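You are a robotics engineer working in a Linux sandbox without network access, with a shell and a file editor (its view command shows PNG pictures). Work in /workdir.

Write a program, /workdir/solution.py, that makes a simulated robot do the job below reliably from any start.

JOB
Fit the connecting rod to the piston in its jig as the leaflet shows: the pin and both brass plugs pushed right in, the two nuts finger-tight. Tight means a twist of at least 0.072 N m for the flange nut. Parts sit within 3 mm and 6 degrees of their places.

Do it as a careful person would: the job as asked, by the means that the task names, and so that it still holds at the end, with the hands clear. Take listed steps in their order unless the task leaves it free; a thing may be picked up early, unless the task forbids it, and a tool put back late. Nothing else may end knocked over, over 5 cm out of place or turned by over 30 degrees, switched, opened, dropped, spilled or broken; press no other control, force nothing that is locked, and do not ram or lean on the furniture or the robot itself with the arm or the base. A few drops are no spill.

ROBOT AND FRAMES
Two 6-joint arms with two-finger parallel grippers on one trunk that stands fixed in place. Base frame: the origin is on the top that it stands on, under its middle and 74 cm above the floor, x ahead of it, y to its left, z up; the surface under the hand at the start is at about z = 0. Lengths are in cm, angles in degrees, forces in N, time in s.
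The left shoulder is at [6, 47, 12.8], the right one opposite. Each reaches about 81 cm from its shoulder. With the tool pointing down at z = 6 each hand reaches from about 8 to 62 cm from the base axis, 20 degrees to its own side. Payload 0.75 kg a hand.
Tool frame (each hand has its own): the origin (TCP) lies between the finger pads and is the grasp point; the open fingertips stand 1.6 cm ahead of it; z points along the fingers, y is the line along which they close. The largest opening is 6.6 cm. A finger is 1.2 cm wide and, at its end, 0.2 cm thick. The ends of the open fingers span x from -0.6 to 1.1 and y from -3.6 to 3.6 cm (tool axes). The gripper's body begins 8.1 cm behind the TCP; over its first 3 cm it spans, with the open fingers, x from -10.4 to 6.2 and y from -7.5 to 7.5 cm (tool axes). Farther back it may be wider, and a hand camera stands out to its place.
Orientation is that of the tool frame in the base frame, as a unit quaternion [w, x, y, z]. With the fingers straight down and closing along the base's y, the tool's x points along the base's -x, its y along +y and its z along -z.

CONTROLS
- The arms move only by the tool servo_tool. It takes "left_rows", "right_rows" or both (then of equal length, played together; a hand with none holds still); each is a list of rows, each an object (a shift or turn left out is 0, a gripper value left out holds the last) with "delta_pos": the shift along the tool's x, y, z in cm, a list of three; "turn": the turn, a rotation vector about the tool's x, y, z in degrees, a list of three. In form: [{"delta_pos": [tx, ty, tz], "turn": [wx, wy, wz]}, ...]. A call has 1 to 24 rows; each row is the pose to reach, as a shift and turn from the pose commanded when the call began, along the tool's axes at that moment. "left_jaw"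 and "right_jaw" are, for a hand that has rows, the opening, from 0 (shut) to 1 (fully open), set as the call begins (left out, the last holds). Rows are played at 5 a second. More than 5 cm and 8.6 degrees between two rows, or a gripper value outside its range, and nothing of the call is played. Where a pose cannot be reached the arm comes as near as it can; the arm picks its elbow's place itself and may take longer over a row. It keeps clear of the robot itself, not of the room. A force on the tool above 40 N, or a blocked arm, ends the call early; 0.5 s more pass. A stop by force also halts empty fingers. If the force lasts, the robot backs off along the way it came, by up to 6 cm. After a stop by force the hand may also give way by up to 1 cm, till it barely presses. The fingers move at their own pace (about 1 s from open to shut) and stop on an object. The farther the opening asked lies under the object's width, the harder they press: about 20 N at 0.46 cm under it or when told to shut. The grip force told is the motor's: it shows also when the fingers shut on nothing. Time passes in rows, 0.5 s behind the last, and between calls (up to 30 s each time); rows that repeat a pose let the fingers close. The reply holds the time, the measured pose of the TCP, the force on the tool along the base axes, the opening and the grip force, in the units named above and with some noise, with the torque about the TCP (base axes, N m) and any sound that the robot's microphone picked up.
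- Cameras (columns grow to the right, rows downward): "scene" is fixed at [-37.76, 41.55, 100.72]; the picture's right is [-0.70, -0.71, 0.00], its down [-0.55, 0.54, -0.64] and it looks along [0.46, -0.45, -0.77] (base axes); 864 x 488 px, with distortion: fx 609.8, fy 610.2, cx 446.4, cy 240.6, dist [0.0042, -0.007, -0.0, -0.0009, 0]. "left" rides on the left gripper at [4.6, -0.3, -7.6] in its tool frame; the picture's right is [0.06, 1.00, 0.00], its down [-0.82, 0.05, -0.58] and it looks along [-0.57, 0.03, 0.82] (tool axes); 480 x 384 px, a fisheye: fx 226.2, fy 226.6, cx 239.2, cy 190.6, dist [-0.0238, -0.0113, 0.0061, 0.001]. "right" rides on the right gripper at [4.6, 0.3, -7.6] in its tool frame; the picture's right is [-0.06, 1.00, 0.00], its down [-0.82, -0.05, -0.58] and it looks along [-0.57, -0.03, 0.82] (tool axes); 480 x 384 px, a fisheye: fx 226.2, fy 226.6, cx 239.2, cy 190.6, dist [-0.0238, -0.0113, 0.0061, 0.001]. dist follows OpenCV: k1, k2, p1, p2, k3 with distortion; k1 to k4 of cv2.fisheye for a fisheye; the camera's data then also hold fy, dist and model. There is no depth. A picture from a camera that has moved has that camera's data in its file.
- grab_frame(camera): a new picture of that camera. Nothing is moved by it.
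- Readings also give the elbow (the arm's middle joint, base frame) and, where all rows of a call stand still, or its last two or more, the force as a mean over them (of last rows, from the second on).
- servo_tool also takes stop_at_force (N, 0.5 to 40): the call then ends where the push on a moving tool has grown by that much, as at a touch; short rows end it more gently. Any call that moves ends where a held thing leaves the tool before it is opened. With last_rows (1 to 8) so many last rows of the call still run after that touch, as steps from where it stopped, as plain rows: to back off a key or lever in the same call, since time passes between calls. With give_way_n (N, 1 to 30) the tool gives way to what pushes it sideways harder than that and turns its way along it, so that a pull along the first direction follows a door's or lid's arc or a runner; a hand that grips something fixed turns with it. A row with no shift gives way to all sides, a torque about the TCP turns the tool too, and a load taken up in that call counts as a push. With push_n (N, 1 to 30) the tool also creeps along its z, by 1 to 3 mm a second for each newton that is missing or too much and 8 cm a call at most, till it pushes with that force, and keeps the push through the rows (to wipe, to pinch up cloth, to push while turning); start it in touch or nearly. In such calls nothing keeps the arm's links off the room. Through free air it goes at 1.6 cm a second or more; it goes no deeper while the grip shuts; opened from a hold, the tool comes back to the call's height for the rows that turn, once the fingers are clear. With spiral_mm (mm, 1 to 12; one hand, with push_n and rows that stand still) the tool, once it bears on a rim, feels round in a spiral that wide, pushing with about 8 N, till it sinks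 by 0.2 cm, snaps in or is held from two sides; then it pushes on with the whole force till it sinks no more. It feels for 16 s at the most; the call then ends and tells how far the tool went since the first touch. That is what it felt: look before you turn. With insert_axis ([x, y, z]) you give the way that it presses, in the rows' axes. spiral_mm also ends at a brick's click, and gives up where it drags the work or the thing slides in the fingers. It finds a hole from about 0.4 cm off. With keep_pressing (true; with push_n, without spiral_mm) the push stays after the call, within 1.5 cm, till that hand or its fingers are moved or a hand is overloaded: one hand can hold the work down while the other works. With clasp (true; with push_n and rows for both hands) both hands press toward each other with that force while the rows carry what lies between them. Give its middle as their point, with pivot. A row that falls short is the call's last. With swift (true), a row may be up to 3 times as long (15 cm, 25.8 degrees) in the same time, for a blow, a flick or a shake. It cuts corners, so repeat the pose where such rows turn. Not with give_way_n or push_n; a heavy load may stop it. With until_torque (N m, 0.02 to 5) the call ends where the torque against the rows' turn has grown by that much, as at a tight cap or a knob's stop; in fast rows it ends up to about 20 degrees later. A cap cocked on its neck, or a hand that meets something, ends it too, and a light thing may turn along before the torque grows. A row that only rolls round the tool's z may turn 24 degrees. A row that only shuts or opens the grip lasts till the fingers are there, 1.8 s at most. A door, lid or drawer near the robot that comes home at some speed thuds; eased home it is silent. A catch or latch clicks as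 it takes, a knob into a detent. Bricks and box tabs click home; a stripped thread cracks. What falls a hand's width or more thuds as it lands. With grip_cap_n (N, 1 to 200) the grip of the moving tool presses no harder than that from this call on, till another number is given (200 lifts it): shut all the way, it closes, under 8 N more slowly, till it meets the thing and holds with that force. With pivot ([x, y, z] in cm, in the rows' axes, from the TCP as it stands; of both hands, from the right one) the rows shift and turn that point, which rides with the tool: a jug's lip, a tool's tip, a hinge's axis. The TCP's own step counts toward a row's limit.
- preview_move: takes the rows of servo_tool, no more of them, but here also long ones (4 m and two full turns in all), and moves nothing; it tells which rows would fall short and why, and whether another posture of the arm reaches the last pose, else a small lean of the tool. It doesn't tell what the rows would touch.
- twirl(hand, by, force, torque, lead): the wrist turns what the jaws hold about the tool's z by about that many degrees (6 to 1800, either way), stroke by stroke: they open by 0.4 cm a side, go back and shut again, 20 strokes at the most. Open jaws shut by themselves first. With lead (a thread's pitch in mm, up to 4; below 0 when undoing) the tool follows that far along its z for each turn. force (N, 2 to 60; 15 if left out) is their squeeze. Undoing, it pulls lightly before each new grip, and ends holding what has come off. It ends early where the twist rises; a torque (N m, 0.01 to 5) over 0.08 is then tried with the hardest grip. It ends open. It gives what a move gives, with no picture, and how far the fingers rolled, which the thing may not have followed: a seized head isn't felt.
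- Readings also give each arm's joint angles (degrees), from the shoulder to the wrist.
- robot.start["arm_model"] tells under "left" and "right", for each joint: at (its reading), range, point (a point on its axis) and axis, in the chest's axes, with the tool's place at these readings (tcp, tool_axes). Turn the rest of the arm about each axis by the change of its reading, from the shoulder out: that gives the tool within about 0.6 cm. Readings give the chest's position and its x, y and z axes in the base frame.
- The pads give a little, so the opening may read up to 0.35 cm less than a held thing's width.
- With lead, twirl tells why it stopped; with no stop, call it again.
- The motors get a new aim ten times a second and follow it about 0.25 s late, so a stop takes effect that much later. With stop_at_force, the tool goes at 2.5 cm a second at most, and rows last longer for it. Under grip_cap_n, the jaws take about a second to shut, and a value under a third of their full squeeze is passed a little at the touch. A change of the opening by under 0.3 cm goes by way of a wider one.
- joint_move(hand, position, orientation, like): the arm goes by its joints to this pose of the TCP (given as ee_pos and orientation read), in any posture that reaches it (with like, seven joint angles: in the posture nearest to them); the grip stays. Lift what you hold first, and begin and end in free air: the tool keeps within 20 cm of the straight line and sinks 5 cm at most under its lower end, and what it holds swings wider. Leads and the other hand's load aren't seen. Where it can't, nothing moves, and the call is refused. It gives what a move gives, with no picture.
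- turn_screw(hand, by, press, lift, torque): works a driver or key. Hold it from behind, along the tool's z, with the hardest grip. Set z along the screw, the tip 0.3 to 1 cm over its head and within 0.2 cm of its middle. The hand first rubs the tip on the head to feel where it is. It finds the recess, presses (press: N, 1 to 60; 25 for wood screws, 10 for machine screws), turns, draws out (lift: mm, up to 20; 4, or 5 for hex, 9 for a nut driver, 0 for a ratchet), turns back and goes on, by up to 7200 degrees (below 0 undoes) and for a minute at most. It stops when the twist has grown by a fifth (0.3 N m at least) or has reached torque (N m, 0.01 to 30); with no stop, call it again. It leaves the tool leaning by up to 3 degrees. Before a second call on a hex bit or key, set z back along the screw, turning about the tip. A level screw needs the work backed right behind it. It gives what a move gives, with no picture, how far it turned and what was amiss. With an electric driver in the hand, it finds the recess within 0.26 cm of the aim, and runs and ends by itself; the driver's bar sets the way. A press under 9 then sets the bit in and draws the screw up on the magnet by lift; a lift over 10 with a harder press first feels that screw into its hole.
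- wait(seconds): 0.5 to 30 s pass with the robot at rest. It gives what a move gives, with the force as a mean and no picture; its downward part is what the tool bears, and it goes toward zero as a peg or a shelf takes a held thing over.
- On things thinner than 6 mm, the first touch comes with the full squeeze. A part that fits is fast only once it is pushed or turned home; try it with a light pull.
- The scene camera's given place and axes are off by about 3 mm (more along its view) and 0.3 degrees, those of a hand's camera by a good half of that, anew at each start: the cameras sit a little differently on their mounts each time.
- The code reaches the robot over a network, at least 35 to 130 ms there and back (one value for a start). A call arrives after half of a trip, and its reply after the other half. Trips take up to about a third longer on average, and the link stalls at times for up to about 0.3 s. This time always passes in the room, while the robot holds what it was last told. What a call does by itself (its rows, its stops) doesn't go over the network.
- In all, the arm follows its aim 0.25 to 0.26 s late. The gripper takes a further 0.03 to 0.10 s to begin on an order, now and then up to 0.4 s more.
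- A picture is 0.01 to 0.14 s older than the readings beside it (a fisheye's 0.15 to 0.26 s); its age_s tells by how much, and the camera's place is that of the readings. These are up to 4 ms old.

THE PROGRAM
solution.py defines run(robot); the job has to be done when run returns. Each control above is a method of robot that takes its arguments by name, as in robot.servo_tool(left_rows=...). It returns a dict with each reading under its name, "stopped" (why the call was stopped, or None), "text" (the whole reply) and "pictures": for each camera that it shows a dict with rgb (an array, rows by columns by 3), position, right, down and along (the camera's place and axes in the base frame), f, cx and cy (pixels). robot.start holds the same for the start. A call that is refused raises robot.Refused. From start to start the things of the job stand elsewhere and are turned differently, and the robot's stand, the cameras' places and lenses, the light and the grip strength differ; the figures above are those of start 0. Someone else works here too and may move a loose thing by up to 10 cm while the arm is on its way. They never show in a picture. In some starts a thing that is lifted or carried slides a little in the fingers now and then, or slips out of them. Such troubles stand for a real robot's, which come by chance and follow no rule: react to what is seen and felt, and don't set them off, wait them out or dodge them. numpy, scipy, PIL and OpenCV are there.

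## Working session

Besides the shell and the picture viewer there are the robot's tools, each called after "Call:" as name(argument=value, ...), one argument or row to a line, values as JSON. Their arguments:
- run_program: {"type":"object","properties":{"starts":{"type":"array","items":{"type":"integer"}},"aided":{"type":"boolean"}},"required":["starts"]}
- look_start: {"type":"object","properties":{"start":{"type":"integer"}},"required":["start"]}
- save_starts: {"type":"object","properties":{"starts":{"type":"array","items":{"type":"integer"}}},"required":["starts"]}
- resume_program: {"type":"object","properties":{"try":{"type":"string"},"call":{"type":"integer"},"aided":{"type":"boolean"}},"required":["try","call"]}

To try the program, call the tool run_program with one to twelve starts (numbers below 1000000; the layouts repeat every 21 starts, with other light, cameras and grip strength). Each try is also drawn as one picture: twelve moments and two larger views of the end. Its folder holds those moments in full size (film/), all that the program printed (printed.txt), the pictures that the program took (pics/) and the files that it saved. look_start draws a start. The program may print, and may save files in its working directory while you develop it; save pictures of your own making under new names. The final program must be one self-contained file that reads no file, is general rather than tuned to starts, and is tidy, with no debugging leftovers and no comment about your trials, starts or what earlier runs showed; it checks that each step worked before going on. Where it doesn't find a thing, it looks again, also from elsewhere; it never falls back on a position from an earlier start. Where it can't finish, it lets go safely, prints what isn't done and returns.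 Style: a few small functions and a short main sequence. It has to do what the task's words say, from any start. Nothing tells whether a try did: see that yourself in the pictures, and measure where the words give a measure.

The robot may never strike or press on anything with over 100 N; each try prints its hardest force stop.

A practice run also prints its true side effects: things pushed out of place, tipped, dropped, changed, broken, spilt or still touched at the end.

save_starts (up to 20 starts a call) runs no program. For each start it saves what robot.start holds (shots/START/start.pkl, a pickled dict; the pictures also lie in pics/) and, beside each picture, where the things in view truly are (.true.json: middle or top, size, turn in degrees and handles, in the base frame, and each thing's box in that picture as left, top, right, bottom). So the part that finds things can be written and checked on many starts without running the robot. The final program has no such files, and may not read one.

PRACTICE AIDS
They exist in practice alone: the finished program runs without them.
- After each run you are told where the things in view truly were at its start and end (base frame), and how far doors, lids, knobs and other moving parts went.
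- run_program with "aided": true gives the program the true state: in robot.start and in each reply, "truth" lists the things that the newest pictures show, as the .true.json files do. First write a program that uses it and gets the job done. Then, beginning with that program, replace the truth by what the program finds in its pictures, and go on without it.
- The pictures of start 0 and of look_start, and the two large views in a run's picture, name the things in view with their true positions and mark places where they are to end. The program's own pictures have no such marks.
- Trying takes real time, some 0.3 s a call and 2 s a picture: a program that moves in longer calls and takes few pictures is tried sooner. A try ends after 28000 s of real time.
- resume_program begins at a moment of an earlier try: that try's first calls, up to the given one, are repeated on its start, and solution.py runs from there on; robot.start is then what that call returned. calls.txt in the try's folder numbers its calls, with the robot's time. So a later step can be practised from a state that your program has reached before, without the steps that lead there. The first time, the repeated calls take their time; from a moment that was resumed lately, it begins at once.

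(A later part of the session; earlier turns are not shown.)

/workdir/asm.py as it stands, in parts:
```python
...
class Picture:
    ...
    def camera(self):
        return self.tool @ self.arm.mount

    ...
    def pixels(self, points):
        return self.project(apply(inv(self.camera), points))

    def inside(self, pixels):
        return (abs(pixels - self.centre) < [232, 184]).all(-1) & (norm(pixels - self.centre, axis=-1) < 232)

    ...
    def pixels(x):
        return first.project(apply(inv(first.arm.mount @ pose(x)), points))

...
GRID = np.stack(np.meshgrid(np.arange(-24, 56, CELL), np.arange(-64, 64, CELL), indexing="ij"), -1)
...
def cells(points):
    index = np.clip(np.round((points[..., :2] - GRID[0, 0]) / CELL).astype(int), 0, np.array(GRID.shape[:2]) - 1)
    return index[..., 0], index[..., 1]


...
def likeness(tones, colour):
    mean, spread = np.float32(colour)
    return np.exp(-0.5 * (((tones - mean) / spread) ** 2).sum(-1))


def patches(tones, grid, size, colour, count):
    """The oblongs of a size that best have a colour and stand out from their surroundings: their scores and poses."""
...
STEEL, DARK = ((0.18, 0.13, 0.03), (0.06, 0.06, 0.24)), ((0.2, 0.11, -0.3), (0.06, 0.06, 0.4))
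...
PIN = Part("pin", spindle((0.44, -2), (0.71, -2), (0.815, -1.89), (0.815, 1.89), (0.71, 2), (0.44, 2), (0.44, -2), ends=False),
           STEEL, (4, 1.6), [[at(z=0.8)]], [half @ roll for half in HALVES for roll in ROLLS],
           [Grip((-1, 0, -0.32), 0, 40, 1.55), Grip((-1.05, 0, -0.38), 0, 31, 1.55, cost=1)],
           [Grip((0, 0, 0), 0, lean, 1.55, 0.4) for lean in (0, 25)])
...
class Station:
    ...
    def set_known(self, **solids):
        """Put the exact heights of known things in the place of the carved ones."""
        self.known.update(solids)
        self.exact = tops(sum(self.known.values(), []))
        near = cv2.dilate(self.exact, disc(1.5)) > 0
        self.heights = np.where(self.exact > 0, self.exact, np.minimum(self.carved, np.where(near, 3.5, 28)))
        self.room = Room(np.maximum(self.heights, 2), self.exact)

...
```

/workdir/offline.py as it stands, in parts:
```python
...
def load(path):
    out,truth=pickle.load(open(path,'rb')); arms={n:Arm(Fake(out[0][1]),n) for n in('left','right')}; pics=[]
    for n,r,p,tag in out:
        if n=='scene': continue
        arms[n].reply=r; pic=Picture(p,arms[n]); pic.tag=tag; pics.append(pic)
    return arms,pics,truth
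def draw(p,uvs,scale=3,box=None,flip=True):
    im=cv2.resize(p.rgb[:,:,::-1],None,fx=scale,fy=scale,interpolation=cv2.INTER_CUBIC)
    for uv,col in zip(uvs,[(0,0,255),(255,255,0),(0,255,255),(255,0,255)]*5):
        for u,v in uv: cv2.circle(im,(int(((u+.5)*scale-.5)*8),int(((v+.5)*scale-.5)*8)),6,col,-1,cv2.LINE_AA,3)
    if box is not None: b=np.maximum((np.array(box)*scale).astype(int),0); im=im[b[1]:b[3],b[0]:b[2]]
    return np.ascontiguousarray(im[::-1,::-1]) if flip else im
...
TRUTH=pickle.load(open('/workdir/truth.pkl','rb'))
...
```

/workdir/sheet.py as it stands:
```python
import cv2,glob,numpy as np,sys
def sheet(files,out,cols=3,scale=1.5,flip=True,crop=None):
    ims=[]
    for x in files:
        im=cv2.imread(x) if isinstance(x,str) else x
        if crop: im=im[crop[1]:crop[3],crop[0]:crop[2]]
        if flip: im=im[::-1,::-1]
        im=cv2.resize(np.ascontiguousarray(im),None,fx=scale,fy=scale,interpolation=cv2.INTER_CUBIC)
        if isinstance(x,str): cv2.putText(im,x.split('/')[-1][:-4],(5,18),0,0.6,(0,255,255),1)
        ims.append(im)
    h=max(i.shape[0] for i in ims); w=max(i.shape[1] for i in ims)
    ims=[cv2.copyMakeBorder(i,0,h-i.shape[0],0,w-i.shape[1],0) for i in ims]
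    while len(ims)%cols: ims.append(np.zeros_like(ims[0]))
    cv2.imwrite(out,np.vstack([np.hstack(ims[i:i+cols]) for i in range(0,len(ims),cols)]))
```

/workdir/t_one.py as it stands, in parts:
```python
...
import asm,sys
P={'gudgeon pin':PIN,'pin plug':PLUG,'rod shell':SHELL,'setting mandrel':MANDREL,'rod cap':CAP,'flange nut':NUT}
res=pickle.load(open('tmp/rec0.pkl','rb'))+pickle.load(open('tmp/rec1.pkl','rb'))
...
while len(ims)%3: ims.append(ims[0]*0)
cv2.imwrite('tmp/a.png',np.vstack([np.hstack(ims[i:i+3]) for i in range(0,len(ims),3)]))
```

```bash
cd /workdir && cat > t_pin2.py <<'EOF'
from offline import *
ims=[]
for s in (1,7,8,3,0,4):
    n,st,_=pickle.load(open(f'runs/029_start{s}/cp0.pkl','rb')); st.set_known()
    t=[x for x in TRUTH[s] if x['name']=='gudgeon pin'][0] if isinstance(TRUTH[s],list) else None
    c=np.array(t['centre'])
    ps=sorted(st.pictures[:8],key=lambda p:norm(p.camera[:3,3]-c)+(0 if p.inside(p.pixels(c)) else 100))[:4]
    row=[]
    for p in ps:
        u=p.pixels(c); row.append(cv2.resize(draw(p,[],5,[u[0]-30,u[1]-30,u[0]+30,u[1]+30]),(300,300)))
    i,j=cells(c); pl=st.plan[i-32:i+32,j-32:j+32]; im=np.uint8(np.clip(np.exp(np.dstack([pl[...,1]+pl[...,2]-.1,pl[...,2],pl[...,0]+pl[...,2]-.2]))*130,0,255)); row.append(cv2.resize(im,(300,300),interpolation=0))
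    row.append(cv2.resize(np.uint8(likeness(pl,STEEL)*255)[...,None].repeat(3,2),(300,300),interpolation=0))
    ims.append(np.hstack(row))
    print(s,c,[(round(float(a),2),T[:2,3].tolist()) for a,T in patches(st.plan,GRID,PIN.size,PIN.colour,8)])
cv2.imwrite('tmp/a.png',np.vstack(ims))
EOF
python -c "
import pickle; T=pickle.load(open('/workdir/truth.pkl','rb')); print(type(T), type(T[1]), str(T[1])[:400])"; python t_pin2.py
```

```text
<class 'dict'> <class 'list'> [{'name': 'connecting rod', 'centre': [8.6, -23.7, 9.0], 'size': [1.9, 7.0, 14.5], 'yaw': 69.0, 'tilt': 0, 'foot_top_z': [1.8, 16.3], 'box': [167, -55, 197, -36]}, {'name': 'gudgeon pin', 'centre': [26.5, -33.4, 1.5], 'size': [4.0, 1.6, 1.6], 'yaw': 164.0, 'tilt': 0, 'foot_top_z': [0.7, 2.3], 'box': [131, 58, 149, 87]}, {'name': 'pin plug', 'centre': [20.9, -20.2, 0.7], 'size': [2.0, 1.6, 1.6], 'y
1 [ 26.5 -33.4   1.5] [(0.4, [34.25, 10.25]), (0.36, [-7.5, -4.5]), (0.35, [-8.0, -5.75]), (0.27, [35.0, -59.5]), (0.25, [31.75, 8.5]), (0.25, [20.25, -42.75]), (0.23, [12.0, -62.0]), (0.22, [12.0, -59.5])]
7 [ 7.5 20.6  1.2] [(0.45, [42.5, -40.75]), (0.44, [38.75, -58.75]), (0.33, [1.75, -17.25]), (0.32, [-5.5, 0.0]), (0.29, [7.5, 20.5]), (0.29, [4.25, -14.5]), (0.29, [-2.75, -5.25]), (0.28, [14.25, 58.0])]
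8 [ 37.2 -24.8   1.2] [(0.44, [10.0, 58.0]), (0.39, [12.5, 57.5]), (0.38, [35.0, 38.25]), (0.35, [33.25, 35.75]), (0.29, [34.0, 37.0]), (0.28, [37.0, -25.5]), (0.23, [8.5, 58.0]), (0.22, [14.0, 57.75])]
3 [ 5.6 24.6  0.8] [(0.47, [5.25, 24.75]), (0.41, [37.25, -54.0]), (0.32, [-4.75, 3.25]), (0.29, [-5.25, -2.25]), (0.29, [-6.0, 0.25]), (0.28, [-2.75, -6.0]), (0.27, [-5.5, 1.5]), (0.24, [37.5, -55.5])]Traceback (most recent call last):
  File "/workdir/t_pin2.py", line 10, in <module>
    u=p.pixels(c); row.append(cv2.resize(draw(p,[],5,[u[0]-30,u[1]-30,u[0]+30,u[1]+30]),(300,300)))
                              ~~~~~~~~~~^^^^^^^^^^^^^^^^^^^^^^^^^^^^^^^^^^^^^^^^^^^^^^^^^^^^^^^^^^
cv2.error: OpenCV(4.12.0) /io/opencv/modules/imgproc/src/resize.cpp:4208: error: (-215:Assertion failed) !ssize.empty() in function 'resize'
```

```bash
cd /workdir && sed -i 's/u=p.pixels(c); row/u=np.clip(p.pixels(c),31,[448,352]); row/' t_pin2.py && python t_pin2.py | tail -2
```

```text
0 [ 2.8 20.1  0.8] [(0.34, [2.75, 20.0]), (0.28, [12.25, -20.75]), (0.28, [52.75, -15.75]), (0.28, [9.0, 58.0]), (0.27, [-4.75, -3.75]), (0.27, [-3.25, -5.0]), (0.26, [50.5, -15.5]), (0.24, [4.25, -58.75])]
4 [-6.2 28.2  0.8] [(0.34, [-5.75, 28.25]), (0.28, [6.25, -16.0]), (0.28, [8.5, 62.5]), (0.27, [48.25, -4.75]), (0.26, [9.75, -57.75]), (0.25, [12.5, 62.5]), (0.25, [10.0, 62.5]), (0.24, [6.0, 59.0])]
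```

View /workdir/tmp/a.png

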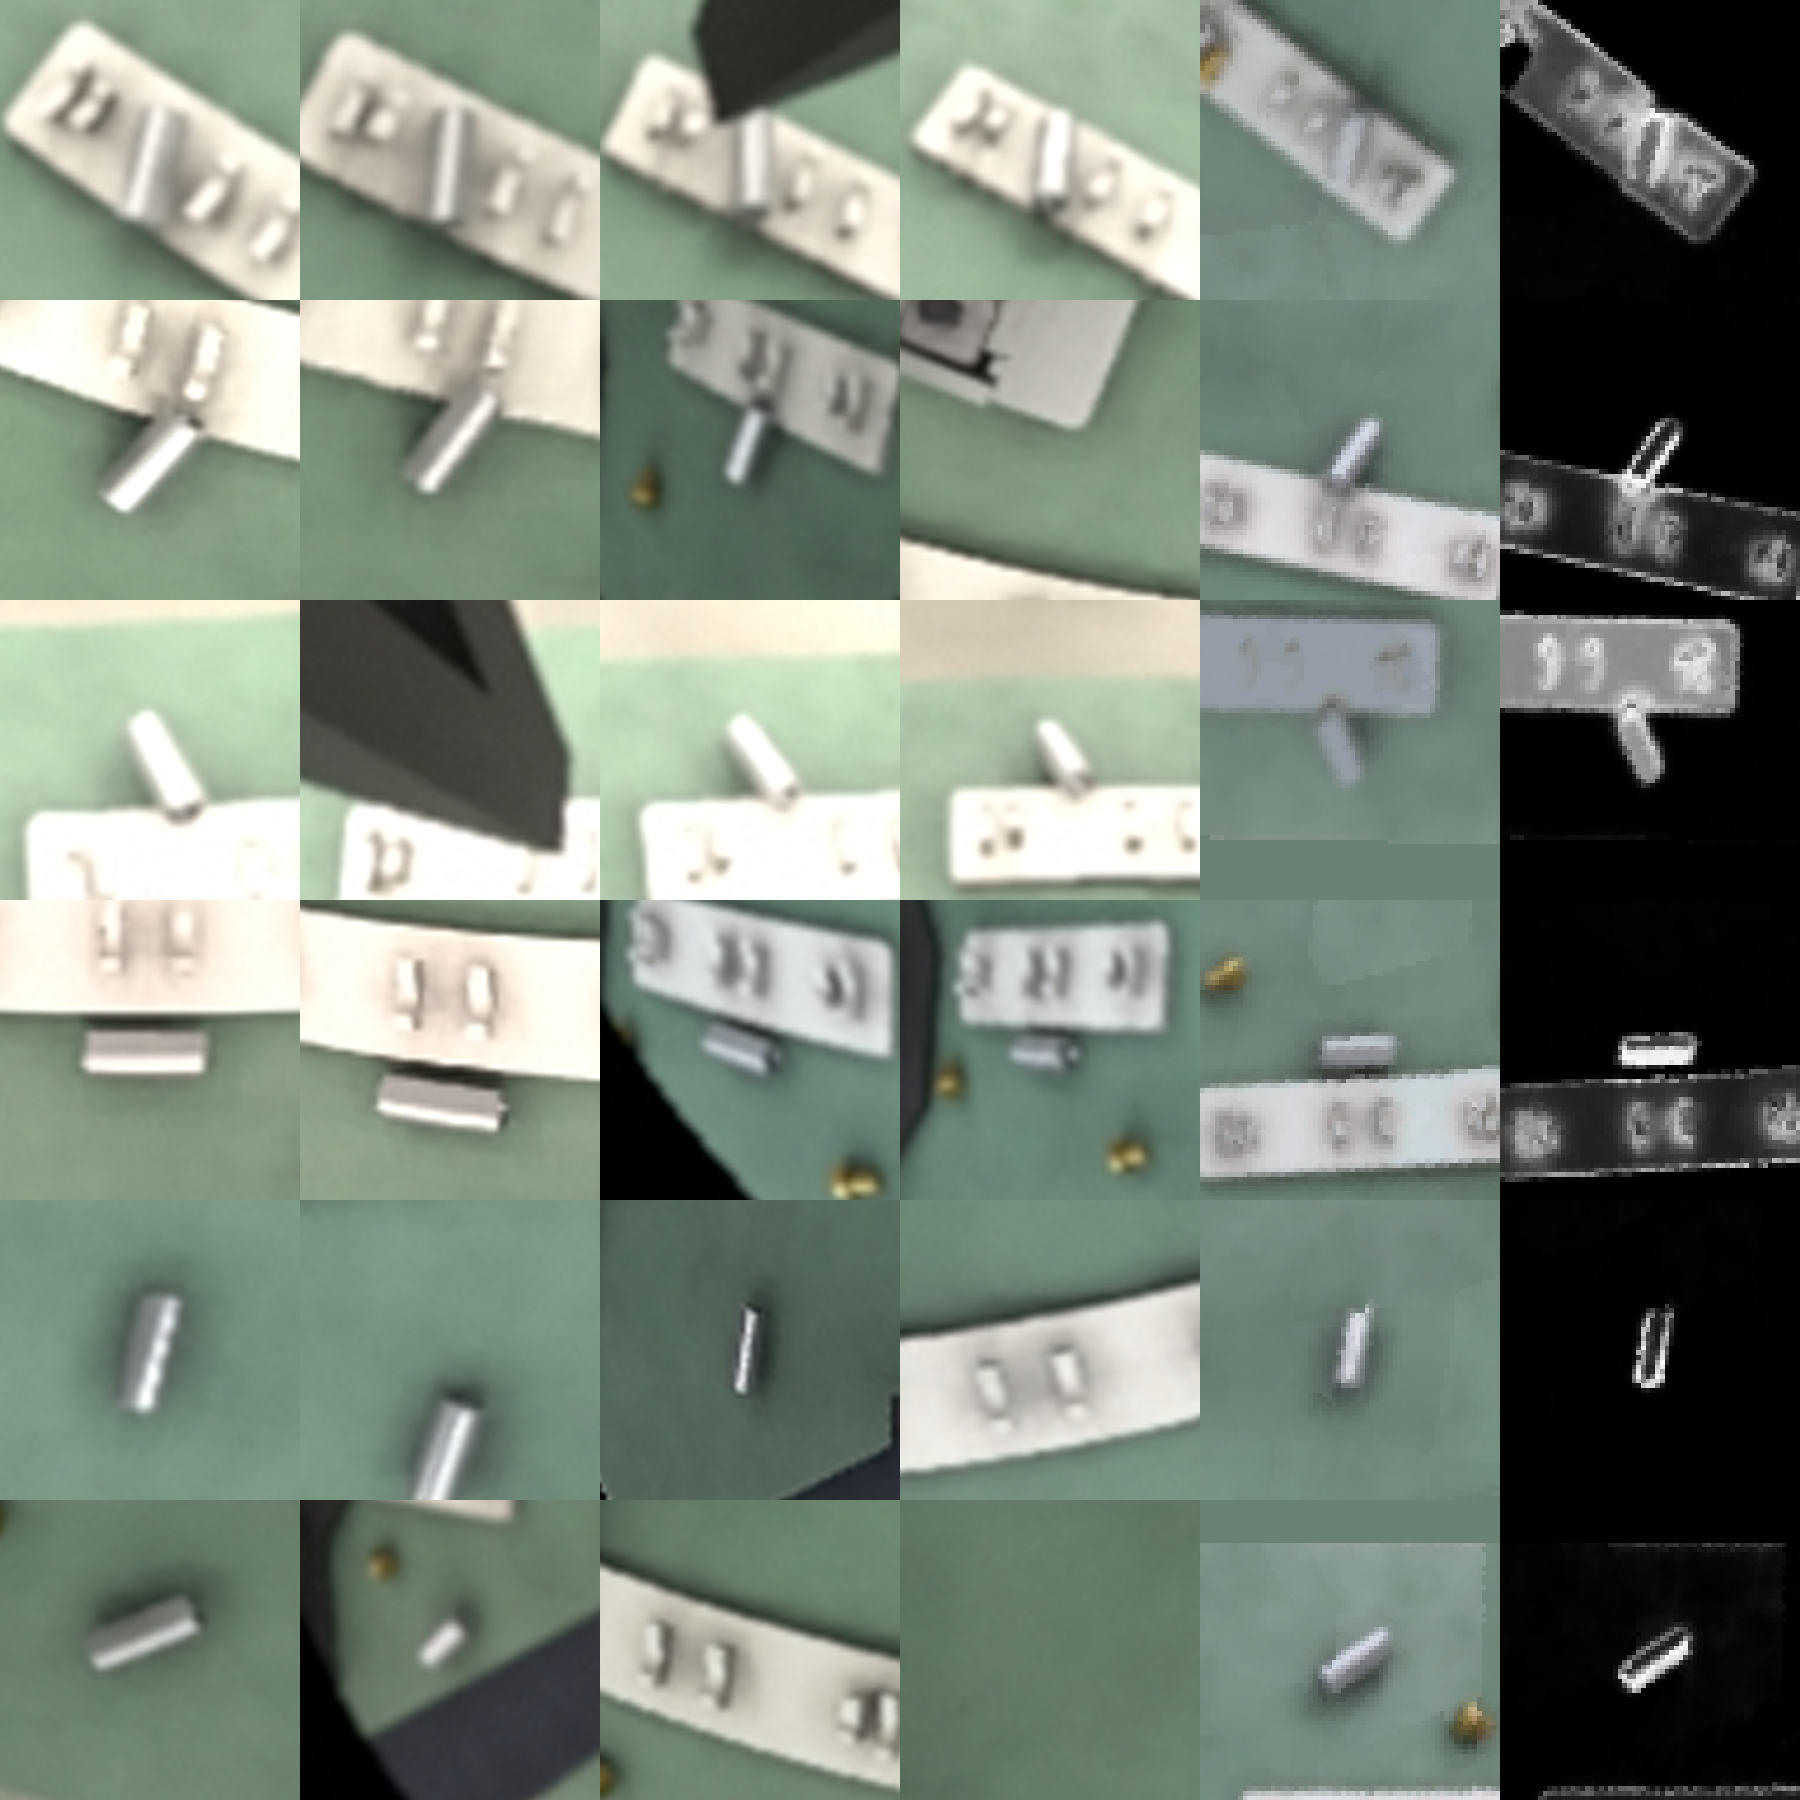

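```bash
cd /workdir && for s in 0 2 3 4 5 6 9; do echo == $s; sed -n '/STEP pin/,/STEP rod shell/p' runs/029_start$s/log.txt | grep -E "inserted|pushed|TROUBLE|!!|STEP" | sed -E 's/ +/ /g; s/np.float64//g; s/\(\[/[/g; s/\[\(/(/g' | python -c "
import sys,re
for l in sys.stdin:
    l=l.strip()
    if 'pushed' in l: l=re.sub(r' \[\[[-0-9., ]+7\.1\].*$','',l)
    print(l[:200])" | head -32; done
```

```text
== 0
[163 286s] === STEP pin
[242 556s] TROUBLE pin the pin is no longer there
[273 616s] inserted pin -0.07 (0, 0) [ 0.7 -0.05 -0.44] [-0. -0.06 0.03] TRUE [[42.4, 2.3, 0.8], -60.0, 116)]
[282 641s] TROUBLE pin the right arm finds no free way
[290 665s] TROUBLE pin the right arm finds no free way
[298 689s] TROUBLE pin the right arm finds no free way
[306 714s] TROUBLE pin the right arm finds no free way
[336 771s] inserted pin -0.04 (0, 0) [ 0.33 -0.04 -0.52] [-0.04 -0.02 0.06] TRUE [[42.4, 2.1, 0.8], 30.0, 128)]
[372 844s] inserted pin 1.41 (0, 0) [-4.24 0.01 -0.06] [-3.76 0.01 -0.16] TRUE [[16.0, -8.8, 7.1], 90.0, 90)]
[383 860s] inserted pin 0.05 (0, 0) [-2.9 -0.01 0.09] [-2.4 -0.01 0.03] TRUE [[16.0, -7.5, 7.2], 89.0, 91)]
[387 864s] pushed pin False 0.21 4.36 TRUE [[16.0, -7.5, 7.2], 89.0, 90)] [[16.0, -7.5, 7.2], 89.0, 90)]
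[402 888s] pushed pin True 0.29 2.47 TRUE [[16.0, -5.6, 7.2], 89.0, 89)] [[16.0, -5.6, 7.2], 89.0, 89)]
[402 888s] === STEP plug
[432 960s] inserted plug -0.06 (0, 0) [-0.46 0.11 0.18] [-0.06 0.13 0.04] TRUE [[9.9, 5.4, 0.7], 93.0, 20), [38.6, -4.6, 1.0], -179.0, 146)]
[467 1043s] inserted plug 1.44 (0, 0) [-1.07 -0.37 1.08] [-0.48 -0.38 1.46] TRUE [[39.1, -5.2, 2.1], 178.0, 21), [39.2, -4.5, 0.6], -177.0, 147)]
[538 1214s] inserted plug -0.05 (0, 0) [-0.89 0.11 0.15] [ 0.11 0.12 -0.09] TRUE [[38.2, -4.7, 0.7], 167.0, 20), [32.1, -4.2, 0.8], -32.0, 72)]
[571 1283s] inserted plug 0.07 (0, 0) [-1.11 0.03 -0.5 ] [-0.52 0.03 -0.03] TRUE [[16.0, -7.3, 7.2], -90.0, 30), [31.7, -4.7, 0.7], -46.0, 28)]
[575 1287s] pushed plug False 0.35 3.34 TRUE [[16.0, -7.3, 7.2], -90.0, 30), [31.7, -4.7, 0.7], -46.0, 28)] [[16.0, -5.2, 7.2], 90.0, 91)]
[584 1300s] pushed plug True 0.27 2.98 TRUE [[16.0, -6.7, 7.2], -90.0, 30), [31.7, -4.7, 0.7], -46.0, 28)] [[16.0, -4.9, 7.2], 90.0, 89)]
[584 1300s] === STEP plug
[634 1393s] inserted plug 0.06 (0, 0) [-0.43 0.18 -0.18] [0.04 0.17 0.18] TRUE [[16.0, -6.7, 7.2], -90.0, 30), [39.5, -4.4, 0.7], 179.0, 27)]
[669 1467s] inserted plug 0.15 (0, 0) [-1.08 -0.03 -0.43] [-0.6 -0.02 -0.04] TRUE [[16.0, -6.7, 7.2], -90.0, 30), [16.0, -2.6, 7.2], 88.0, 11)]
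[673 1471s] pushed plug False 0.35 3.44 TRUE [[15.9, -6.7, 7.2], -93.0, 30), [16.1, -2.6, 7.2], 87.0, 11)] [[16.0, -4.9, 7.2], 88.0, 90)]
[683 1488s] pushed plug True 0.23 2.5 TRUE [[15.9, -7.0, 7.2], -92.0, 30), [16.1, -3.4, 7.2], 88.0, 12)] [[16.0, -5.2, 7.2], 88.0, 88)]
[686 1499s] pushed plug False 0.31 3.05 TRUE [[15.9, -7.0, 7.2], -92.0, 30), [16.1, -3.4, 7.2], 88.0, 12)] [[16.0, -5.2, 7.2], 88.0, 88)]
[698 1518s] pushed plug True 0.18 2.55 TRUE [[16.0, -6.6, 7.2], -92.0, 30), [16.1, -3.0, 7.2], 88.0, 15)] [[16.0, -4.8, 7.2], 88.0, 86)]
[702 1525s] === STEP rod shell
== 2
[72 132s] === STEP pin
[124 310s] inserted pin 0.04 (0, 0) [-2.97 0.04 0. ] [-2.39 0.03 0.02] TRUE [[14.0, -12.4, 7.2], 90.0, 1)]
[128 314s] pushed pin False 0.18 4.32 TRUE [[14.0, -12.4, 7.2], 90.0, 1)] [[14.0, -12.4, 7.2], 90.0, 1)]
[140 332s] pushed pin True 0.24 2.59 TRUE [[14.0, -10.7, 7.2], 90.0, 4)] [[14.0, -10.7, 7.2], 90.0, 4)]
[140 332s] === STEP plug
[176 414s] inserted plug 0.41 (0, 0) [-1.37 -0.13 -0.49] [-0.87 -0.12 -0.14] TRUE [[28.5, -26.4, 0.7], -56.0, 20), [14.4, -12.6, 7.1], -83.0, 11)]
[188 434s] inserted plug 0.11 (0, 0) [-1.07 -0.01 -0.39] [-0.56 -0. -0.04] TRUE [[28.5, -26.4, 0.7], -56.0, 20), [14.1, -12.3, 7.2], -89.0, 11)]
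[192 438s] pushed plug False 0.29 3.35 TRUE [[28.5, -26.4, 0.7], -56.0, 20), [13.9, -12.3, 7.2], -93.0, 12)] [[14.0, -9.6, 7.2], 87.0, 1)]
[201 452s] pushed plug True 0.23 2.96 TRUE [[28.5, -26.4, 0.7], -56.0, 20), [13.9, -11.6, 7.2], -94.0, 12)] [[14.0, -9.6, 7.2], 87.0, 1)]
[201 452s] === STEP plug
[228 501s] inserted plug 0.01 (0, 0) [-0.93 -0.03 -0.11] [-0.06 -0.04 -0.09] TRUE [[29.0, -11.4, 1.4], 60.0, 25), [13.9, -11.6, 7.2], -94.0, 12)]
[259 571s] inserted plug 0.04 (0, 0) [ 0.06 0.12 -0.39] [0.14 0.12 0.14] TRUE [[29.2, -7.9, 1.2], 120.0, 164), [13.9, -11.6, 7.2], -94.0, 12)]
[292 642s] inserted plug 0.08 (0, 0) [-1.08 0.01 -0.38] [-0.53 0.01 -0.04] TRUE [[14.1, -7.6, 7.2], 86.0, 168), [13.9, -11.7, 7.2], -93.0, 12)]
[296 647s] pushed plug False 0.07 3.01 TRUE [[14.7, 5.8, 0.7], -93.0, 20), [14.0, -11.7, 7.2], -91.0, 12)] [[14.0, -9.6, 7.2], 89.0, 1)]
[305 660s] pushed plug True 0.06 2.39 TRUE [[14.7, 5.8, 0.7], -93.0, 20), [14.0, -11.7, 7.2], -91.0, 12)] [[14.0, -9.6, 7.2], 89.0, 1)]
[305 660s] TROUBLE plug the plug has not stayed in the bore
[360 835s] inserted plug 0.05 (0, 0) [-1.13 -0.05 -0.18] [-0.5 -0.05 -0.07] TRUE [[14.0, -7.6, 7.2], 90.0, 29), [14.0, -11.9, 7.2], -91.0, 10)]
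[364 840s] pushed plug False 0.34 3.43 TRUE [[14.0, -7.6, 7.2], 90.0, 29), [14.0, -11.9, 7.2], -91.0, 10)] [[14.0, -10.1, 7.2], 89.0, 3)]
[373 853s] pushed plug True 0.28 2.98 TRUE [[14.0, -8.4, 7.2], 89.0, 30), [14.0, -12.0, 7.2], -91.0, 10)] [[14.0, -10.2, 7.2], 89.0, 3)]
[376 863s] pushed plug False 0.26 3.06 TRUE [[14.0, -8.4, 7.2], 89.0, 30), [14.0, -12.0, 7.2], -91.0, 10)] [[14.0, -10.2, 7.2], 89.0, 3)]
[385 876s] pushed plug True 0.21 3.01 TRUE [[14.0, -8.0, 7.2], 89.0, 30), [14.0, -11.6, 7.2], -91.0, 8)] [[14.0, -9.8, 7.2], 89.0, 3)]
[394 890s] pushed plug True 0.2 3.01 TRUE [[14.0, -8.0, 7.2], 89.0, 30), [14.0, -11.6, 7.2], -91.0, 8)] [[14.0, -9.8, 7.2], 89.0, 3)]
[403 904s] pushed plug True 0.21 3.01 TRUE [[14.0, -8.0, 7.2], 89.0, 30), [14.0, -11.6, 7.2], -91.0, 8)] [[14.0, -9.8, 7.2], 89.0, 3)]
[412 917s] pushed plug True 0.19 3.01 TRUE [[14.0, -8.0, 7.2], 89.0, 30), [14.0, -11.6, 7.2], -91.0, 8)] [[14.0, -9.8, 7.2], 89.0, 3)]
== 3
[100 171s] === STEP pin
[109 200s] TROUBLE pin the pin is no longer there
[141 262s] inserted pin 0.14 (0, 0) [-2.87 0. 0.1 ] [-2.49 0.01 -0.03] TRUE [[16.0, 2.5, 7.2], -90.0, 14)]
[145 267s] pushed pin False 0.27 4.4 TRUE [[16.0, 2.4, 7.2], -90.0, 16)] [[16.0, 2.4, 7.2], -90.0, 16)]
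[159 287s] pushed pin True 0.23 2.62 TRUE [[16.0, 0.8, 7.2], -91.0, 23)] [[16.0, 0.8, 7.2], -91.0, 23)]
[159 287s] === STEP plug
[198 386s] inserted plug 0.02 (0, 0) [-1.13 0.08 -0.24] [-0.47 0.08 -0.03] TRUE [[1.5, 17.6, 0.7], 107.0, 20), [16.0, 2.3, 7.2], 89.0, 13)]
[202 390s] pushed plug False 0.36 3.38 TRUE [[1.5, 17.6, 0.7], 107.0, 20), [16.0, 2.3, 7.2], 89.0, 14)] [[16.0, 0.5, 7.2], -90.0, 23)]
[211 404s] pushed plug True 0.28 2.99 TRUE [[1.5, 17.6, 0.7], 107.0, 20), [16.0, 1.6, 7.2], 90.0, 15)] [[16.0, -0.2, 7.2], -90.0, 25)]
[211 404s] === STEP plug
[231 447s] !! servo_tool ['stopped in row 11 (left hand): the held thing left the tool; the commanded pose is now the measured one']
[231 447s] TROUBLE plug the left arm was stopped: stopped in row 11 (left hand): the held thing left the tool; the commanded pose is now the measured one
[260 502s] inserted plug -0.02 (0, 0) [-0.74 0.15 0.38] [-0.11 0.16 -0.05] TRUE [[35.4, -1.6, 0.7], -151.0, 39), [16.0, 1.6, 7.2], 90.0, 15)]
[296 586s] inserted plug 0.4 (0, 0) [-1.32 -0.05 -0.23] [-0.85 -0.05 0. ] TRUE [[16.0, -2.5, 7.1], -90.0, 33), [16.0, 2.2, 7.2], 90.0, 14)]
[306 601s] inserted plug 0.36 (0, 0) [-1.24 -0.12 -0.18] [-0.81 -0.12 0.06] TRUE [[16.1, -2.4, 7.1], -91.0, 34), [16.0, 2.3, 7.2], 90.0, 14)]
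[315 614s] inserted plug 0.49 (0.13, 0) [-1.33 -0.16 -0.26] [-0.94 -0.15 -0. ] TRUE [[16.2, -2.6, 6.9], -90.0, 33), [16.0, 2.3, 7.2], 90.0, 14)]
[326 630s] inserted plug 0.3 (-0.13, 0) [-1.15 -0. -0.36] [-0.75 -0. -0.12] TRUE [[16.0, -2.3, 7.2], -91.0, 33), [16.0, 2.3, 7.2], 90.0, 15)]
[335 643s] inserted plug 0.4 (0, 0.1) [-1.26 -0.11 -0.23] [-0.85 -0.11 0.01] TRUE [[16.0, -2.4, 7.1], -90.0, 34), [16.0, 2.3, 7.2], 90.0, 15)]
[344 655s] inserted plug 0.51 (0, -0.1) [-1.32 -0.11 -0.26] [-0.96 -0.11 0. ] TRUE [[16.2, -2.5, 7.0], -89.0, 34), [16.0, 2.3, 7.2], 90.0, 15)]
[345 657s] TROUBLE plug the plug does not go in
[354 673s] inserted plug -0.06 (0, 0) [-0.64 -0.05 -0.1 ] [-0.01 -0.05 0.04] TRUE [[28.9, 5.2, 0.7], -62.0, 38), [16.0, 2.3, 7.2], 90.0, 15)]
[384 730s] inserted plug 0.4 (0, 0) [-1.19 -0.05 -0.26] [-0.85 -0.05 0.02] TRUE [[16.1, -2.4, 7.1], -90.0, 33), [16.0, 2.3, 7.2], 90.0, 15)]
[397 752s] inserted plug 0.5 (0, 0) [-1.29 -0.18 -0.29] [-0.96 -0.19 -0.02] TRUE [[16.3, -2.6, 7.1], -88.0, 33), [16.0, 2.3, 7.2], 90.0, 15)]
[407 767s] inserted plug 0.42 (0.13, 0) [-1.21 -0.13 -0.22] [-0.87 -0.13 0.04] TRUE [[16.2, -2.5, 7.1], -91.0, 33), [16.0, 2.3, 7.2], 91.0, 15)]
[416 780s] inserted plug 0.4 (-0.13, 0) [-1.19 -0.07 -0.32] [-0.85 -0.07 -0.07] TRUE [[16.2, -2.5, 7.2], -89.0, 33), [16.0, 2.3, 7.2], 91.0, 15)]
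[425 793s] inserted plug 0.43 (0, 0.1) [-1.2 -0.06 -0.17] [-0.88 -0.06 -0.02] TRUE [[16.0, -2.4, 7.1], -89.0, 33), [16.0, 2.3, 7.2], 91.0, 15)]
[434 806s] inserted plug 0.4 (0, -0.1) [-1.2 -0.03 -0.1 ] [-0.85 -0.03 0.02] TRUE [[16.2, -2.4, 7.2], -89.0, 34), [16.0, 2.3, 7.2], 91.0, 15)]
[435 808s] TROUBLE plug the plug does not go in
[444 822s] inserted plug -0.02 (0, 0) [-0.45 -0.09 -0.05] [-0.03 -0.09 0.07] TRUE [[28.9, 5.4, 0.7], -61.0, 38), [16.0, 2.3, 7.2], 91.0, 15)]
[477 892s] inserted plug 0.2 (0, 0) [-1.16 0.02 -0.29] [-0.65 0.02 0.02] TRUE [[16.1, -2.2, 7.2], -89.0, 35), [16.0, 2.4, 7.2], 91.0, 15)]
[481 896s] pushed plug False 0.33 3.27 TRUE [[16.1, -2.2, 7.2], -87.0, 32), [15.9, 2.4, 7.2], 92.0, 14)] [[16.0, 0.6, 7.2], -88.0, 34)]
[490 910s] pushed plug True 0.31 2.96 TRUE [[16.1, -1.6, 7.2], -87.0, 30), [15.9, 2.4, 7.2], 92.0, 14)] [[16.0, 0.6, 7.2], -88.0, 34)]
== 4
[79 143s] === STEP pin
[207 551s] !! servo_tool ['stopped in row 6 (left hand): the held thing left the tool; the commanded pose is now the measured one']
[207 551s] TROUBLE pin the left arm was stopped: stopped in row 6 (left hand): the held thing left the tool; the commanded pose is now the measured one
[275 752s] inserted pin 0.07 (0, 0) [-2.86 -0. 0.01] [-2.42 0. 0.04] TRUE [[11.0, 7.4, 7.2], 90.0, 1)]
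[279 757s] pushed pin False 0.22 4.28 TRUE [[11.0, 7.4, 7.2], 90.0, 1)] [[11.0, 7.4, 7.2], 90.0, 1)]
[291 774s] pushed pin True 0.22 2.58 TRUE [[11.0, 5.7, 7.2], 90.0, 0)] [[11.0, 5.7, 7.2], 90.0, 0)]
[291 774s] === STEP plug
[338 896s] inserted plug 0.21 (0, 0) [-1.05 0.08 -0.3 ] [-0.66 0.08 -0.01] TRUE [[11.1, 7.4, 7.1], 92.0, 14), [-3.1, 34.7, 0.7], -112.0, 20)]
[342 901s] pushed plug False 0.07 3.02 TRUE [[10.2, 13.6, 1.0], 11.0, 90), [-3.1, 34.7, 0.7], -112.0, 20)] [[11.0, 4.5, 7.2], 92.0, 6)]
[351 915s] pushed plug True 0.07 3.01 TRUE [[10.2, 13.6, 1.0], 11.0, 90), [-3.1, 34.7, 0.7], -112.0, 20)] [[11.0, 4.5, 7.2], 92.0, 6)]
[351 915s] TROUBLE plug the plug has not stayed in the bore
[380 974s] inserted plug -0.0 (0, 0) [ 0.06 0.28 -0.17] [0.03 0.28 0.1 ] TRUE [[10.3, 16.0, 1.0], -1.0, 164), [-3.1, 34.7, 0.7], -112.0, 20)]
[411 1030s] inserted plug 0.06 (0, 0) [-1.09 -0.03 -0.24] [-0.51 -0.04 0.05] TRUE [[10.9, 7.1, 7.2], 96.0, 150), [-3.1, 34.7, 0.7], -112.0, 20)]
[415 1034s] pushed plug False 0.29 3.17 TRUE [[10.9, 7.1, 7.2], 93.0, 147), [-3.1, 34.7, 0.7], -112.0, 20)] [[11.0, 4.5, 7.2], 92.0, 5)]
[424 1048s] pushed plug True 0.28 2.95 TRUE [[10.9, 6.6, 7.2], 94.0, 142), [-3.1, 34.7, 0.7], -112.0, 20)] [[11.0, 4.5, 7.2], 92.0, 5)]
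[424 1048s] === STEP plug
[443 1096s] !! servo_tool ['heard: thud', 'stopped in row 17 (left hand): the held thing left the tool; the commanded pose is now the measured one']
[443 1096s] TROUBLE plug the left arm was stopped: stopped in row 17 (left hand): the held thing left the tool; the commanded pose is now the measured one
[481 1185s] !! servo_tool ["right hand out of reach, approached as far as the arm can: row 4 (row 4: the arm would meet the robot's body; short by 2.4 cm and 0.0 degrees)"]
[509 1249s] inserted plug -0.06 (0, 0) [-0.29 -0.2 0.11] [ 0.11 -0.22 0.04] TRUE [[13.9, -8.6, 1.4], -124.0, 126)]
[544 1312s] inserted plug 0.06 (0, 0) [-1.16 0.01 -0.35] [-0.5 0.01 0.06] TRUE [[11.1, 2.8, 7.2], -87.0, 123)]
[548 1317s] pushed plug False 0.3 3.23 TRUE [[11.0, 2.8, 7.2], -89.0, 123)] [[11.0, 4.6, 7.2], 90.0, 4)]
[559 1334s] pushed plug True 0.3 2.98 TRUE [[11.0, 3.4, 7.2], -90.0, 123)] [[11.0, 5.2, 7.2], 90.0, 3)]
[562 1346s] pushed plug False 0.28 3.04 TRUE [[11.0, 7.0, 7.2], 90.0, 143), [11.0, 3.4, 7.2], -90.0, 123)] [[11.0, 5.2, 7.2], 90.0, 3)]
[571 1359s] pushed plug True 0.21 2.84 TRUE [[11.0, 6.7, 7.2], 90.0, 143), [11.0, 3.1, 7.2], -90.0, 122)] [[11.0, 4.9, 7.2], 90.0, 3)]
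[576 1372s] === STEP rod shell
== 5
[88 154s] === STEP pin
[120 277s] !! servo_tool ["left hand out of reach, approached as far as the arm can: row 7 (row 7: the arm would meet the robot's body; short by 0.3 cm and 0.0 degrees)"]
[120 277s] TROUBLE pin the left arm was stopped: out of reach
[175 452s] inserted pin 1.18 (0, 0) [-4.35 0.03 0.14] [-3.53 0.04 -0.11] TRUE [[16.0, 3.5, 7.1], -90.0, 20)]
[189 471s] inserted pin -0.02 (0, 0) [-3.18 0.02 0.18] [-2.33 0.03 -0.05] TRUE [[15.9, 2.3, 7.2], -88.0, 20)]
[193 475s] pushed pin False 0.16 4.16 TRUE [[15.9, 2.2, 7.2], -88.0, 19)] [[15.9, 2.2, 7.2], -88.0, 19)]
[206 493s] pushed pin True 0.23 2.54 TRUE [[16.0, 0.7, 7.2], -89.0, 20)] [[16.0, 0.7, 7.2], -89.0, 20)]
[206 493s] === STEP plug
[243 593s] inserted plug -0.0 (0, 0) [-0.16 -0.07 -0.25] [-0.03 -0.05 0.1 ] TRUE [[12.2, 10.9, 0.7], 37.0, 20), [7.1, 12.9, 1.0], 1.0, 56)]
[276 659s] inserted plug 0.21 (0, 0) [-1.18 -0. -0.32] [-0.66 0. -0.07] TRUE [[16.0, 2.5, 7.1], 92.0, 12), [6.7, 12.9, 0.7], -4.0, 65)]
[280 665s] pushed plug False 0.06 2.28 TRUE [[16.1, 7.7, 1.2], -91.0, 127), [6.7, 12.9, 0.7], -4.0, 65)] [[16.0, 0.4, 7.2], -89.0, 22)]
[291 682s] pushed plug True 0.07 3.01 TRUE [[16.1, 7.7, 1.2], -91.0, 127), [6.7, 12.9, 0.7], -4.0, 65)] [[16.0, 0.4, 7.2], -89.0, 22)]
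[291 682s] TROUBLE plug the plug has not stayed in the bore
[327 764s] inserted plug 0.25 (0, 0) [-1.31 0.01 -0.38] [-0.7 0.02 -0.02] TRUE [[16.1, 7.7, 1.2], -91.0, 127), [15.9, 2.4, 7.1], 88.0, 62)]
[331 769s] pushed plug False 0.33 3.33 TRUE [[16.1, 7.7, 1.2], -91.0, 127), [15.9, 2.3, 7.2], 88.0, 62)] [[16.0, -0.5, 7.2], -88.0, 9)]
[341 785s] pushed plug True 0.28 2.95 TRUE [[16.1, 7.7, 1.2], -91.0, 127), [15.9, 1.7, 7.2], 92.0, 60)] [[16.0, -0.5, 7.2], -88.0, 9)]
[341 785s] === STEP plug
== 6
[74 140s] === STEP pin
[133 317s] inserted pin 0.01 (0, 0) [-2.94 0.04 -0.05] [-2.36 0.04 -0.06] TRUE [[16.0, 2.4, 7.2], 90.0, 119)]
[137 321s] pushed pin False 0.24 4.27 TRUE [[16.0, 2.3, 7.2], 90.0, 118)] [[16.0, 2.3, 7.2], 90.0, 118)]
[149 339s] pushed pin True 0.26 2.48 TRUE [[16.0, 0.7, 7.2], 90.0, 125)] [[16.0, 0.7, 7.2], 90.0, 125)]
[149 339s] === STEP plug
[181 422s] inserted plug 0.05 (0, 0) [-1.12 0.08 -0.16] [-0.03 0.1 -0.15] TRUE [[12.1, 13.1, 0.7], -42.0, 20), [38.8, 6.6, 0.7], -150.0, 48)]
[214 494s] inserted plug 0.36 (0, 0) [-1.19 0.04 -0.41] [-0.81 0.04 -0. ] TRUE [[12.1, 13.1, 0.7], -42.0, 20), [16.0, 2.5, 7.2], 88.0, 19)]
[225 511s] inserted plug 0.19 (0, 0) [-1.04 0.04 -0.42] [-0.64 0.03 -0. ] TRUE [[12.1, 13.1, 0.7], -42.0, 20), [16.0, 2.4, 7.2], 89.0, 19)]
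[229 515s] pushed plug False 0.34 3.38 TRUE [[12.1, 13.1, 0.7], -42.0, 20), [15.9, 2.3, 7.2], 93.0, 17)] [[16.0, 0.5, 7.2], 93.0, 130)]
[239 530s] pushed plug True 0.24 2.99 TRUE [[12.1, 13.1, 0.7], -42.0, 20), [15.9, 1.5, 7.2], 92.0, 15)] [[16.0, -0.3, 7.2], 92.0, 131)]
[239 530s] === STEP plug
[256 598s] TROUBLE plug the right arm finds no free way
[285 658s] inserted plug -0.16 (0, 0) [-0.06 0.11 -0.19] [-0.08 0.11 -0.09] TRUE [[34.9, 3.0, 0.7], -150.0, 23), [15.9, 1.5, 7.2], 92.0, 15)]
[320 731s] inserted plug 0.23 (0, 0) [-1.09 -0.05 -0.42] [-0.68 -0.05 -0.01] TRUE [[16.1, -2.4, 7.2], -86.0, 12), [15.9, 1.7, 7.2], 92.0, 14)]
[324 736s] pushed plug False 0.07 2.16 TRUE [[13.2, -10.4, 1.0], 25.0, 90), [16.1, 1.7, 7.2], 86.0, 15)] [[16.0, -0.1, 7.2], 88.0, 137)]
[333 750s] pushed plug True 0.09 3.02 TRUE [[13.2, -10.4, 1.0], 25.0, 90), [16.1, 1.7, 7.2], 86.0, 15)] [[16.0, -0.1, 7.2], 88.0, 137)]
[333 750s] TROUBLE plug the plug has not stayed in the bore
[360 807s] inserted plug 0.01 (0, 0) [-0.24 0.17 -0.49] [-0.14 0.17 0.11] TRUE [[10.7, -11.0, 0.8], -179.0, 175), [16.1, 1.7, 7.2], 86.0, 15)]
[389 867s] inserted plug 0.34 (0, 0) [-1.22 -0.05 -0.36] [-0.79 -0.06 -0.09] TRUE [[15.9, -2.5, 7.1], -92.0, 147), [16.1, 2.1, 7.2], 88.0, 14)]
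[400 885s] inserted plug 0.34 (0, 0) [-1.23 0.07 -0.32] [-0.79 0.06 -0.07] TRUE [[15.8, -2.5, 7.1], -91.0, 147), [16.1, 2.1, 7.2], 88.0, 15)]
[411 902s] inserted plug 0.31 (0.13, 0) [-1.21 -0.04 -0.25] [-0.76 -0.05 0. ] TRUE [[15.9, -2.5, 7.1], -92.0, 147), [16.1, 2.1, 7.2], 88.0, 15)]
[423 921s] inserted plug 0.2 (-0.13, 0) [-1.09 0.06 -0.34] [-0.65 0.05 -0.09] TRUE [[15.8, -2.4, 7.2], -92.0, 146), [16.1, 2.2, 7.2], 87.0, 15)]
[427 926s] pushed plug False 0.09 3.01 TRUE [[21.6, -5.2, 1.7], 21.0, 47), [16.0, 2.2, 7.2], 89.0, 14)] [[16.0, 0.4, 7.2], 89.0, 136)]
[436 940s] pushed plug True 0.09 3.01 TRUE [[21.6, -5.2, 1.7], 21.0, 47), [16.0, 2.2, 7.2], 89.0, 14)] [[16.0, 0.4, 7.2], 89.0, 136)]
[436 940s] TROUBLE plug the plug has not stayed in the bore
[463 999s] inserted plug -0.0 (0, 0) [-1.12 0.08 -0.13] [-0.11 0.07 -0.07] TRUE [[10.9, -11.3, 1.3], -179.0, 56), [16.0, 2.2, 7.2], 89.0, 14)]
[493 1070s] inserted plug -0.11 (0, 0) [-0.11 0.05 -0.29] [ 0. 0.05 -0.01] TRUE [[10.9, -11.2, 0.9], -179.0, 101), [16.0, 2.2, 7.2], 89.0, 14)]
[523 1133s] inserted plug 0.32 (0, 0) [-1.09 -0.02 -0.3 ] [-0.77 -0.04 -0.06] TRUE [[16.0, -2.5, 7.1], -89.0, 100), [16.0, 2.2, 7.2], 89.0, 14)]
[532 1146s] inserted plug 0.34 (0, 0) [-1.11 -0.03 -0.31] [-0.79 -0.05 -0.07] TRUE [[16.0, -2.5, 7.1], -89.0, 100), [16.0, 2.2, 7.2], 89.0, 14)]
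[542 1162s] inserted plug 0.41 (0.13, 0) [-1.19 -0.05 -0.22] [-0.86 -0.06 0. ] TRUE [[16.0, -2.6, 7.1], -90.0, 100), [16.0, 2.2, 7.2], 89.0, 14)]
[552 1177s] inserted plug 0.3 (-0.13, 0) [-1.09 -0.05 -0.41] [-0.75 -0.06 -0.21] TRUE [[16.1, -2.5, 7.2], -90.0, 101), [16.0, 2.2, 7.2], 89.0, 14)]
[556 1181s] pushed plug False 0.09 3.02 TRUE [[10.7, -3.0, 1.7], -163.0, 161), [16.1, 2.2, 7.2], 86.0, 13)] [[16.0, 0.4, 7.2], 87.0, 137)]
== 9
[75 146s] === STEP pin
[106 218s] inserted pin -0.02 (0, 0) [-3.03 0.02 0.27] [-2.32 0.03 0.01] TRUE [[16.0, 2.4, 7.2], -90.0, 21)]
[110 223s] pushed pin False 0.22 4.35 TRUE [[16.0, 2.3, 7.2], -90.0, 21)] [[16.0, 2.3, 7.2], -90.0, 21)]
[123 243s] pushed pin True 0.27 2.56 TRUE [[16.0, 0.7, 7.2], -90.0, 20)] [[16.0, 0.7, 7.2], -90.0, 20)]
[123 243s] === STEP plug
[156 314s] inserted plug 0.14 (0, 0) [-1.03 -0.02 -0.32] [-0.59 -0.02 -0.03] TRUE [[4.4, 19.7, 0.7], -175.0, 20), [16.0, 2.4, 7.2], 92.0, 11)]
[160 318s] pushed plug False 0.36 3.45 TRUE [[4.4, 19.7, 0.7], -175.0, 20), [16.1, 2.4, 7.2], 90.0, 14)] [[16.0, -0.4, 7.2], -91.0, 33)]
[169 332s] pushed plug True 0.15 2.66 TRUE [[4.4, 19.7, 0.7], -175.0, 20), [16.0, 1.6, 7.2], 88.0, 15)] [[16.0, -0.4, 7.2], -91.0, 33)]
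[169 332s] === STEP plug
[206 425s] inserted plug -0.06 (0, 0) [-1. -0.12 0. ] [-0.05 -0.1 -0.03] TRUE [[13.7, -11.4, 0.9], -91.0, 29), [16.0, 1.6, 7.2], 88.0, 15)]
[208 429s] !! servo_tool ['the left forearm leant on something, up to 5 N']
[238 491s] inserted plug 0.23 (0, 0) [-1.14 0.04 -0.28] [-0.68 0.04 -0.04] TRUE [[15.9, -2.3, 7.2], -93.0, 12), [16.0, 1.6, 7.2], 88.0, 15)]
[242 496s] pushed plug False 0.21 3.4 TRUE [[15.9, -2.3, 7.2], -94.0, 10), [16.1, 1.6, 7.2], 86.0, 14)] [[16.0, -0.2, 7.2], -92.0, 26)]
[251 511s] pushed plug True 0.25 2.97 TRUE [[15.9, -1.5, 7.2], -92.0, 8), [16.1, 2.1, 7.2], 86.0, 15)] [[16.0, 0.3, 7.2], -92.0, 26)]
[254 522s] pushed plug False 0.31 3.13 TRUE [[15.9, -1.5, 7.2], -92.0, 8), [16.1, 2.1, 7.2], 86.0, 15)] [[16.0, 0.3, 7.2], -92.0, 26)]
[264 537s] pushed plug True 0.25 2.99 TRUE [[15.9, -1.9, 7.2], -92.0, 7), [16.1, 1.7, 7.2], 88.0, 13)] [[16.0, -0.1, 7.2], -92.0, 26)]
[268 549s] === STEP rod shell
```

```bash
cd /workdir && cp solution.py tmp/driver.py && cat > solution.py <<'EOF'
import numpy as np
def run(robot):
    r=robot.start; h='left' if r['left_gripper_width']<2 else 'right'
    def show(tag,r):
        p=robot.grab_frame(camera=h)
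        print(tag,'p',r[h+'_ee_pos'],'gap',r[h+'_gripper_width'],'F',r[h+'_force'],[(t['name'][-4:],t['centre'],t['yaw'],t['tilt']) for t in p['truth'] if t['name'] in('pin plug','gudgeon pin')],r.get('stopped') or '')
    show('start',r)
    for g in (1.5,1.6,1.8,2.1,2.6):
        r=robot.servo_tool(**{h+'_rows':[{}]*3,h+'_jaw':g/6.6}); show(g,r)
    for d in (.4,.4,.4,.4,1,1.9):
        r=robot.servo_tool(**{h+'_rows':[{'delta_pos':[0,0,-d]}]*2}); show(d,r)
EOF
```

```text
(no output)
```

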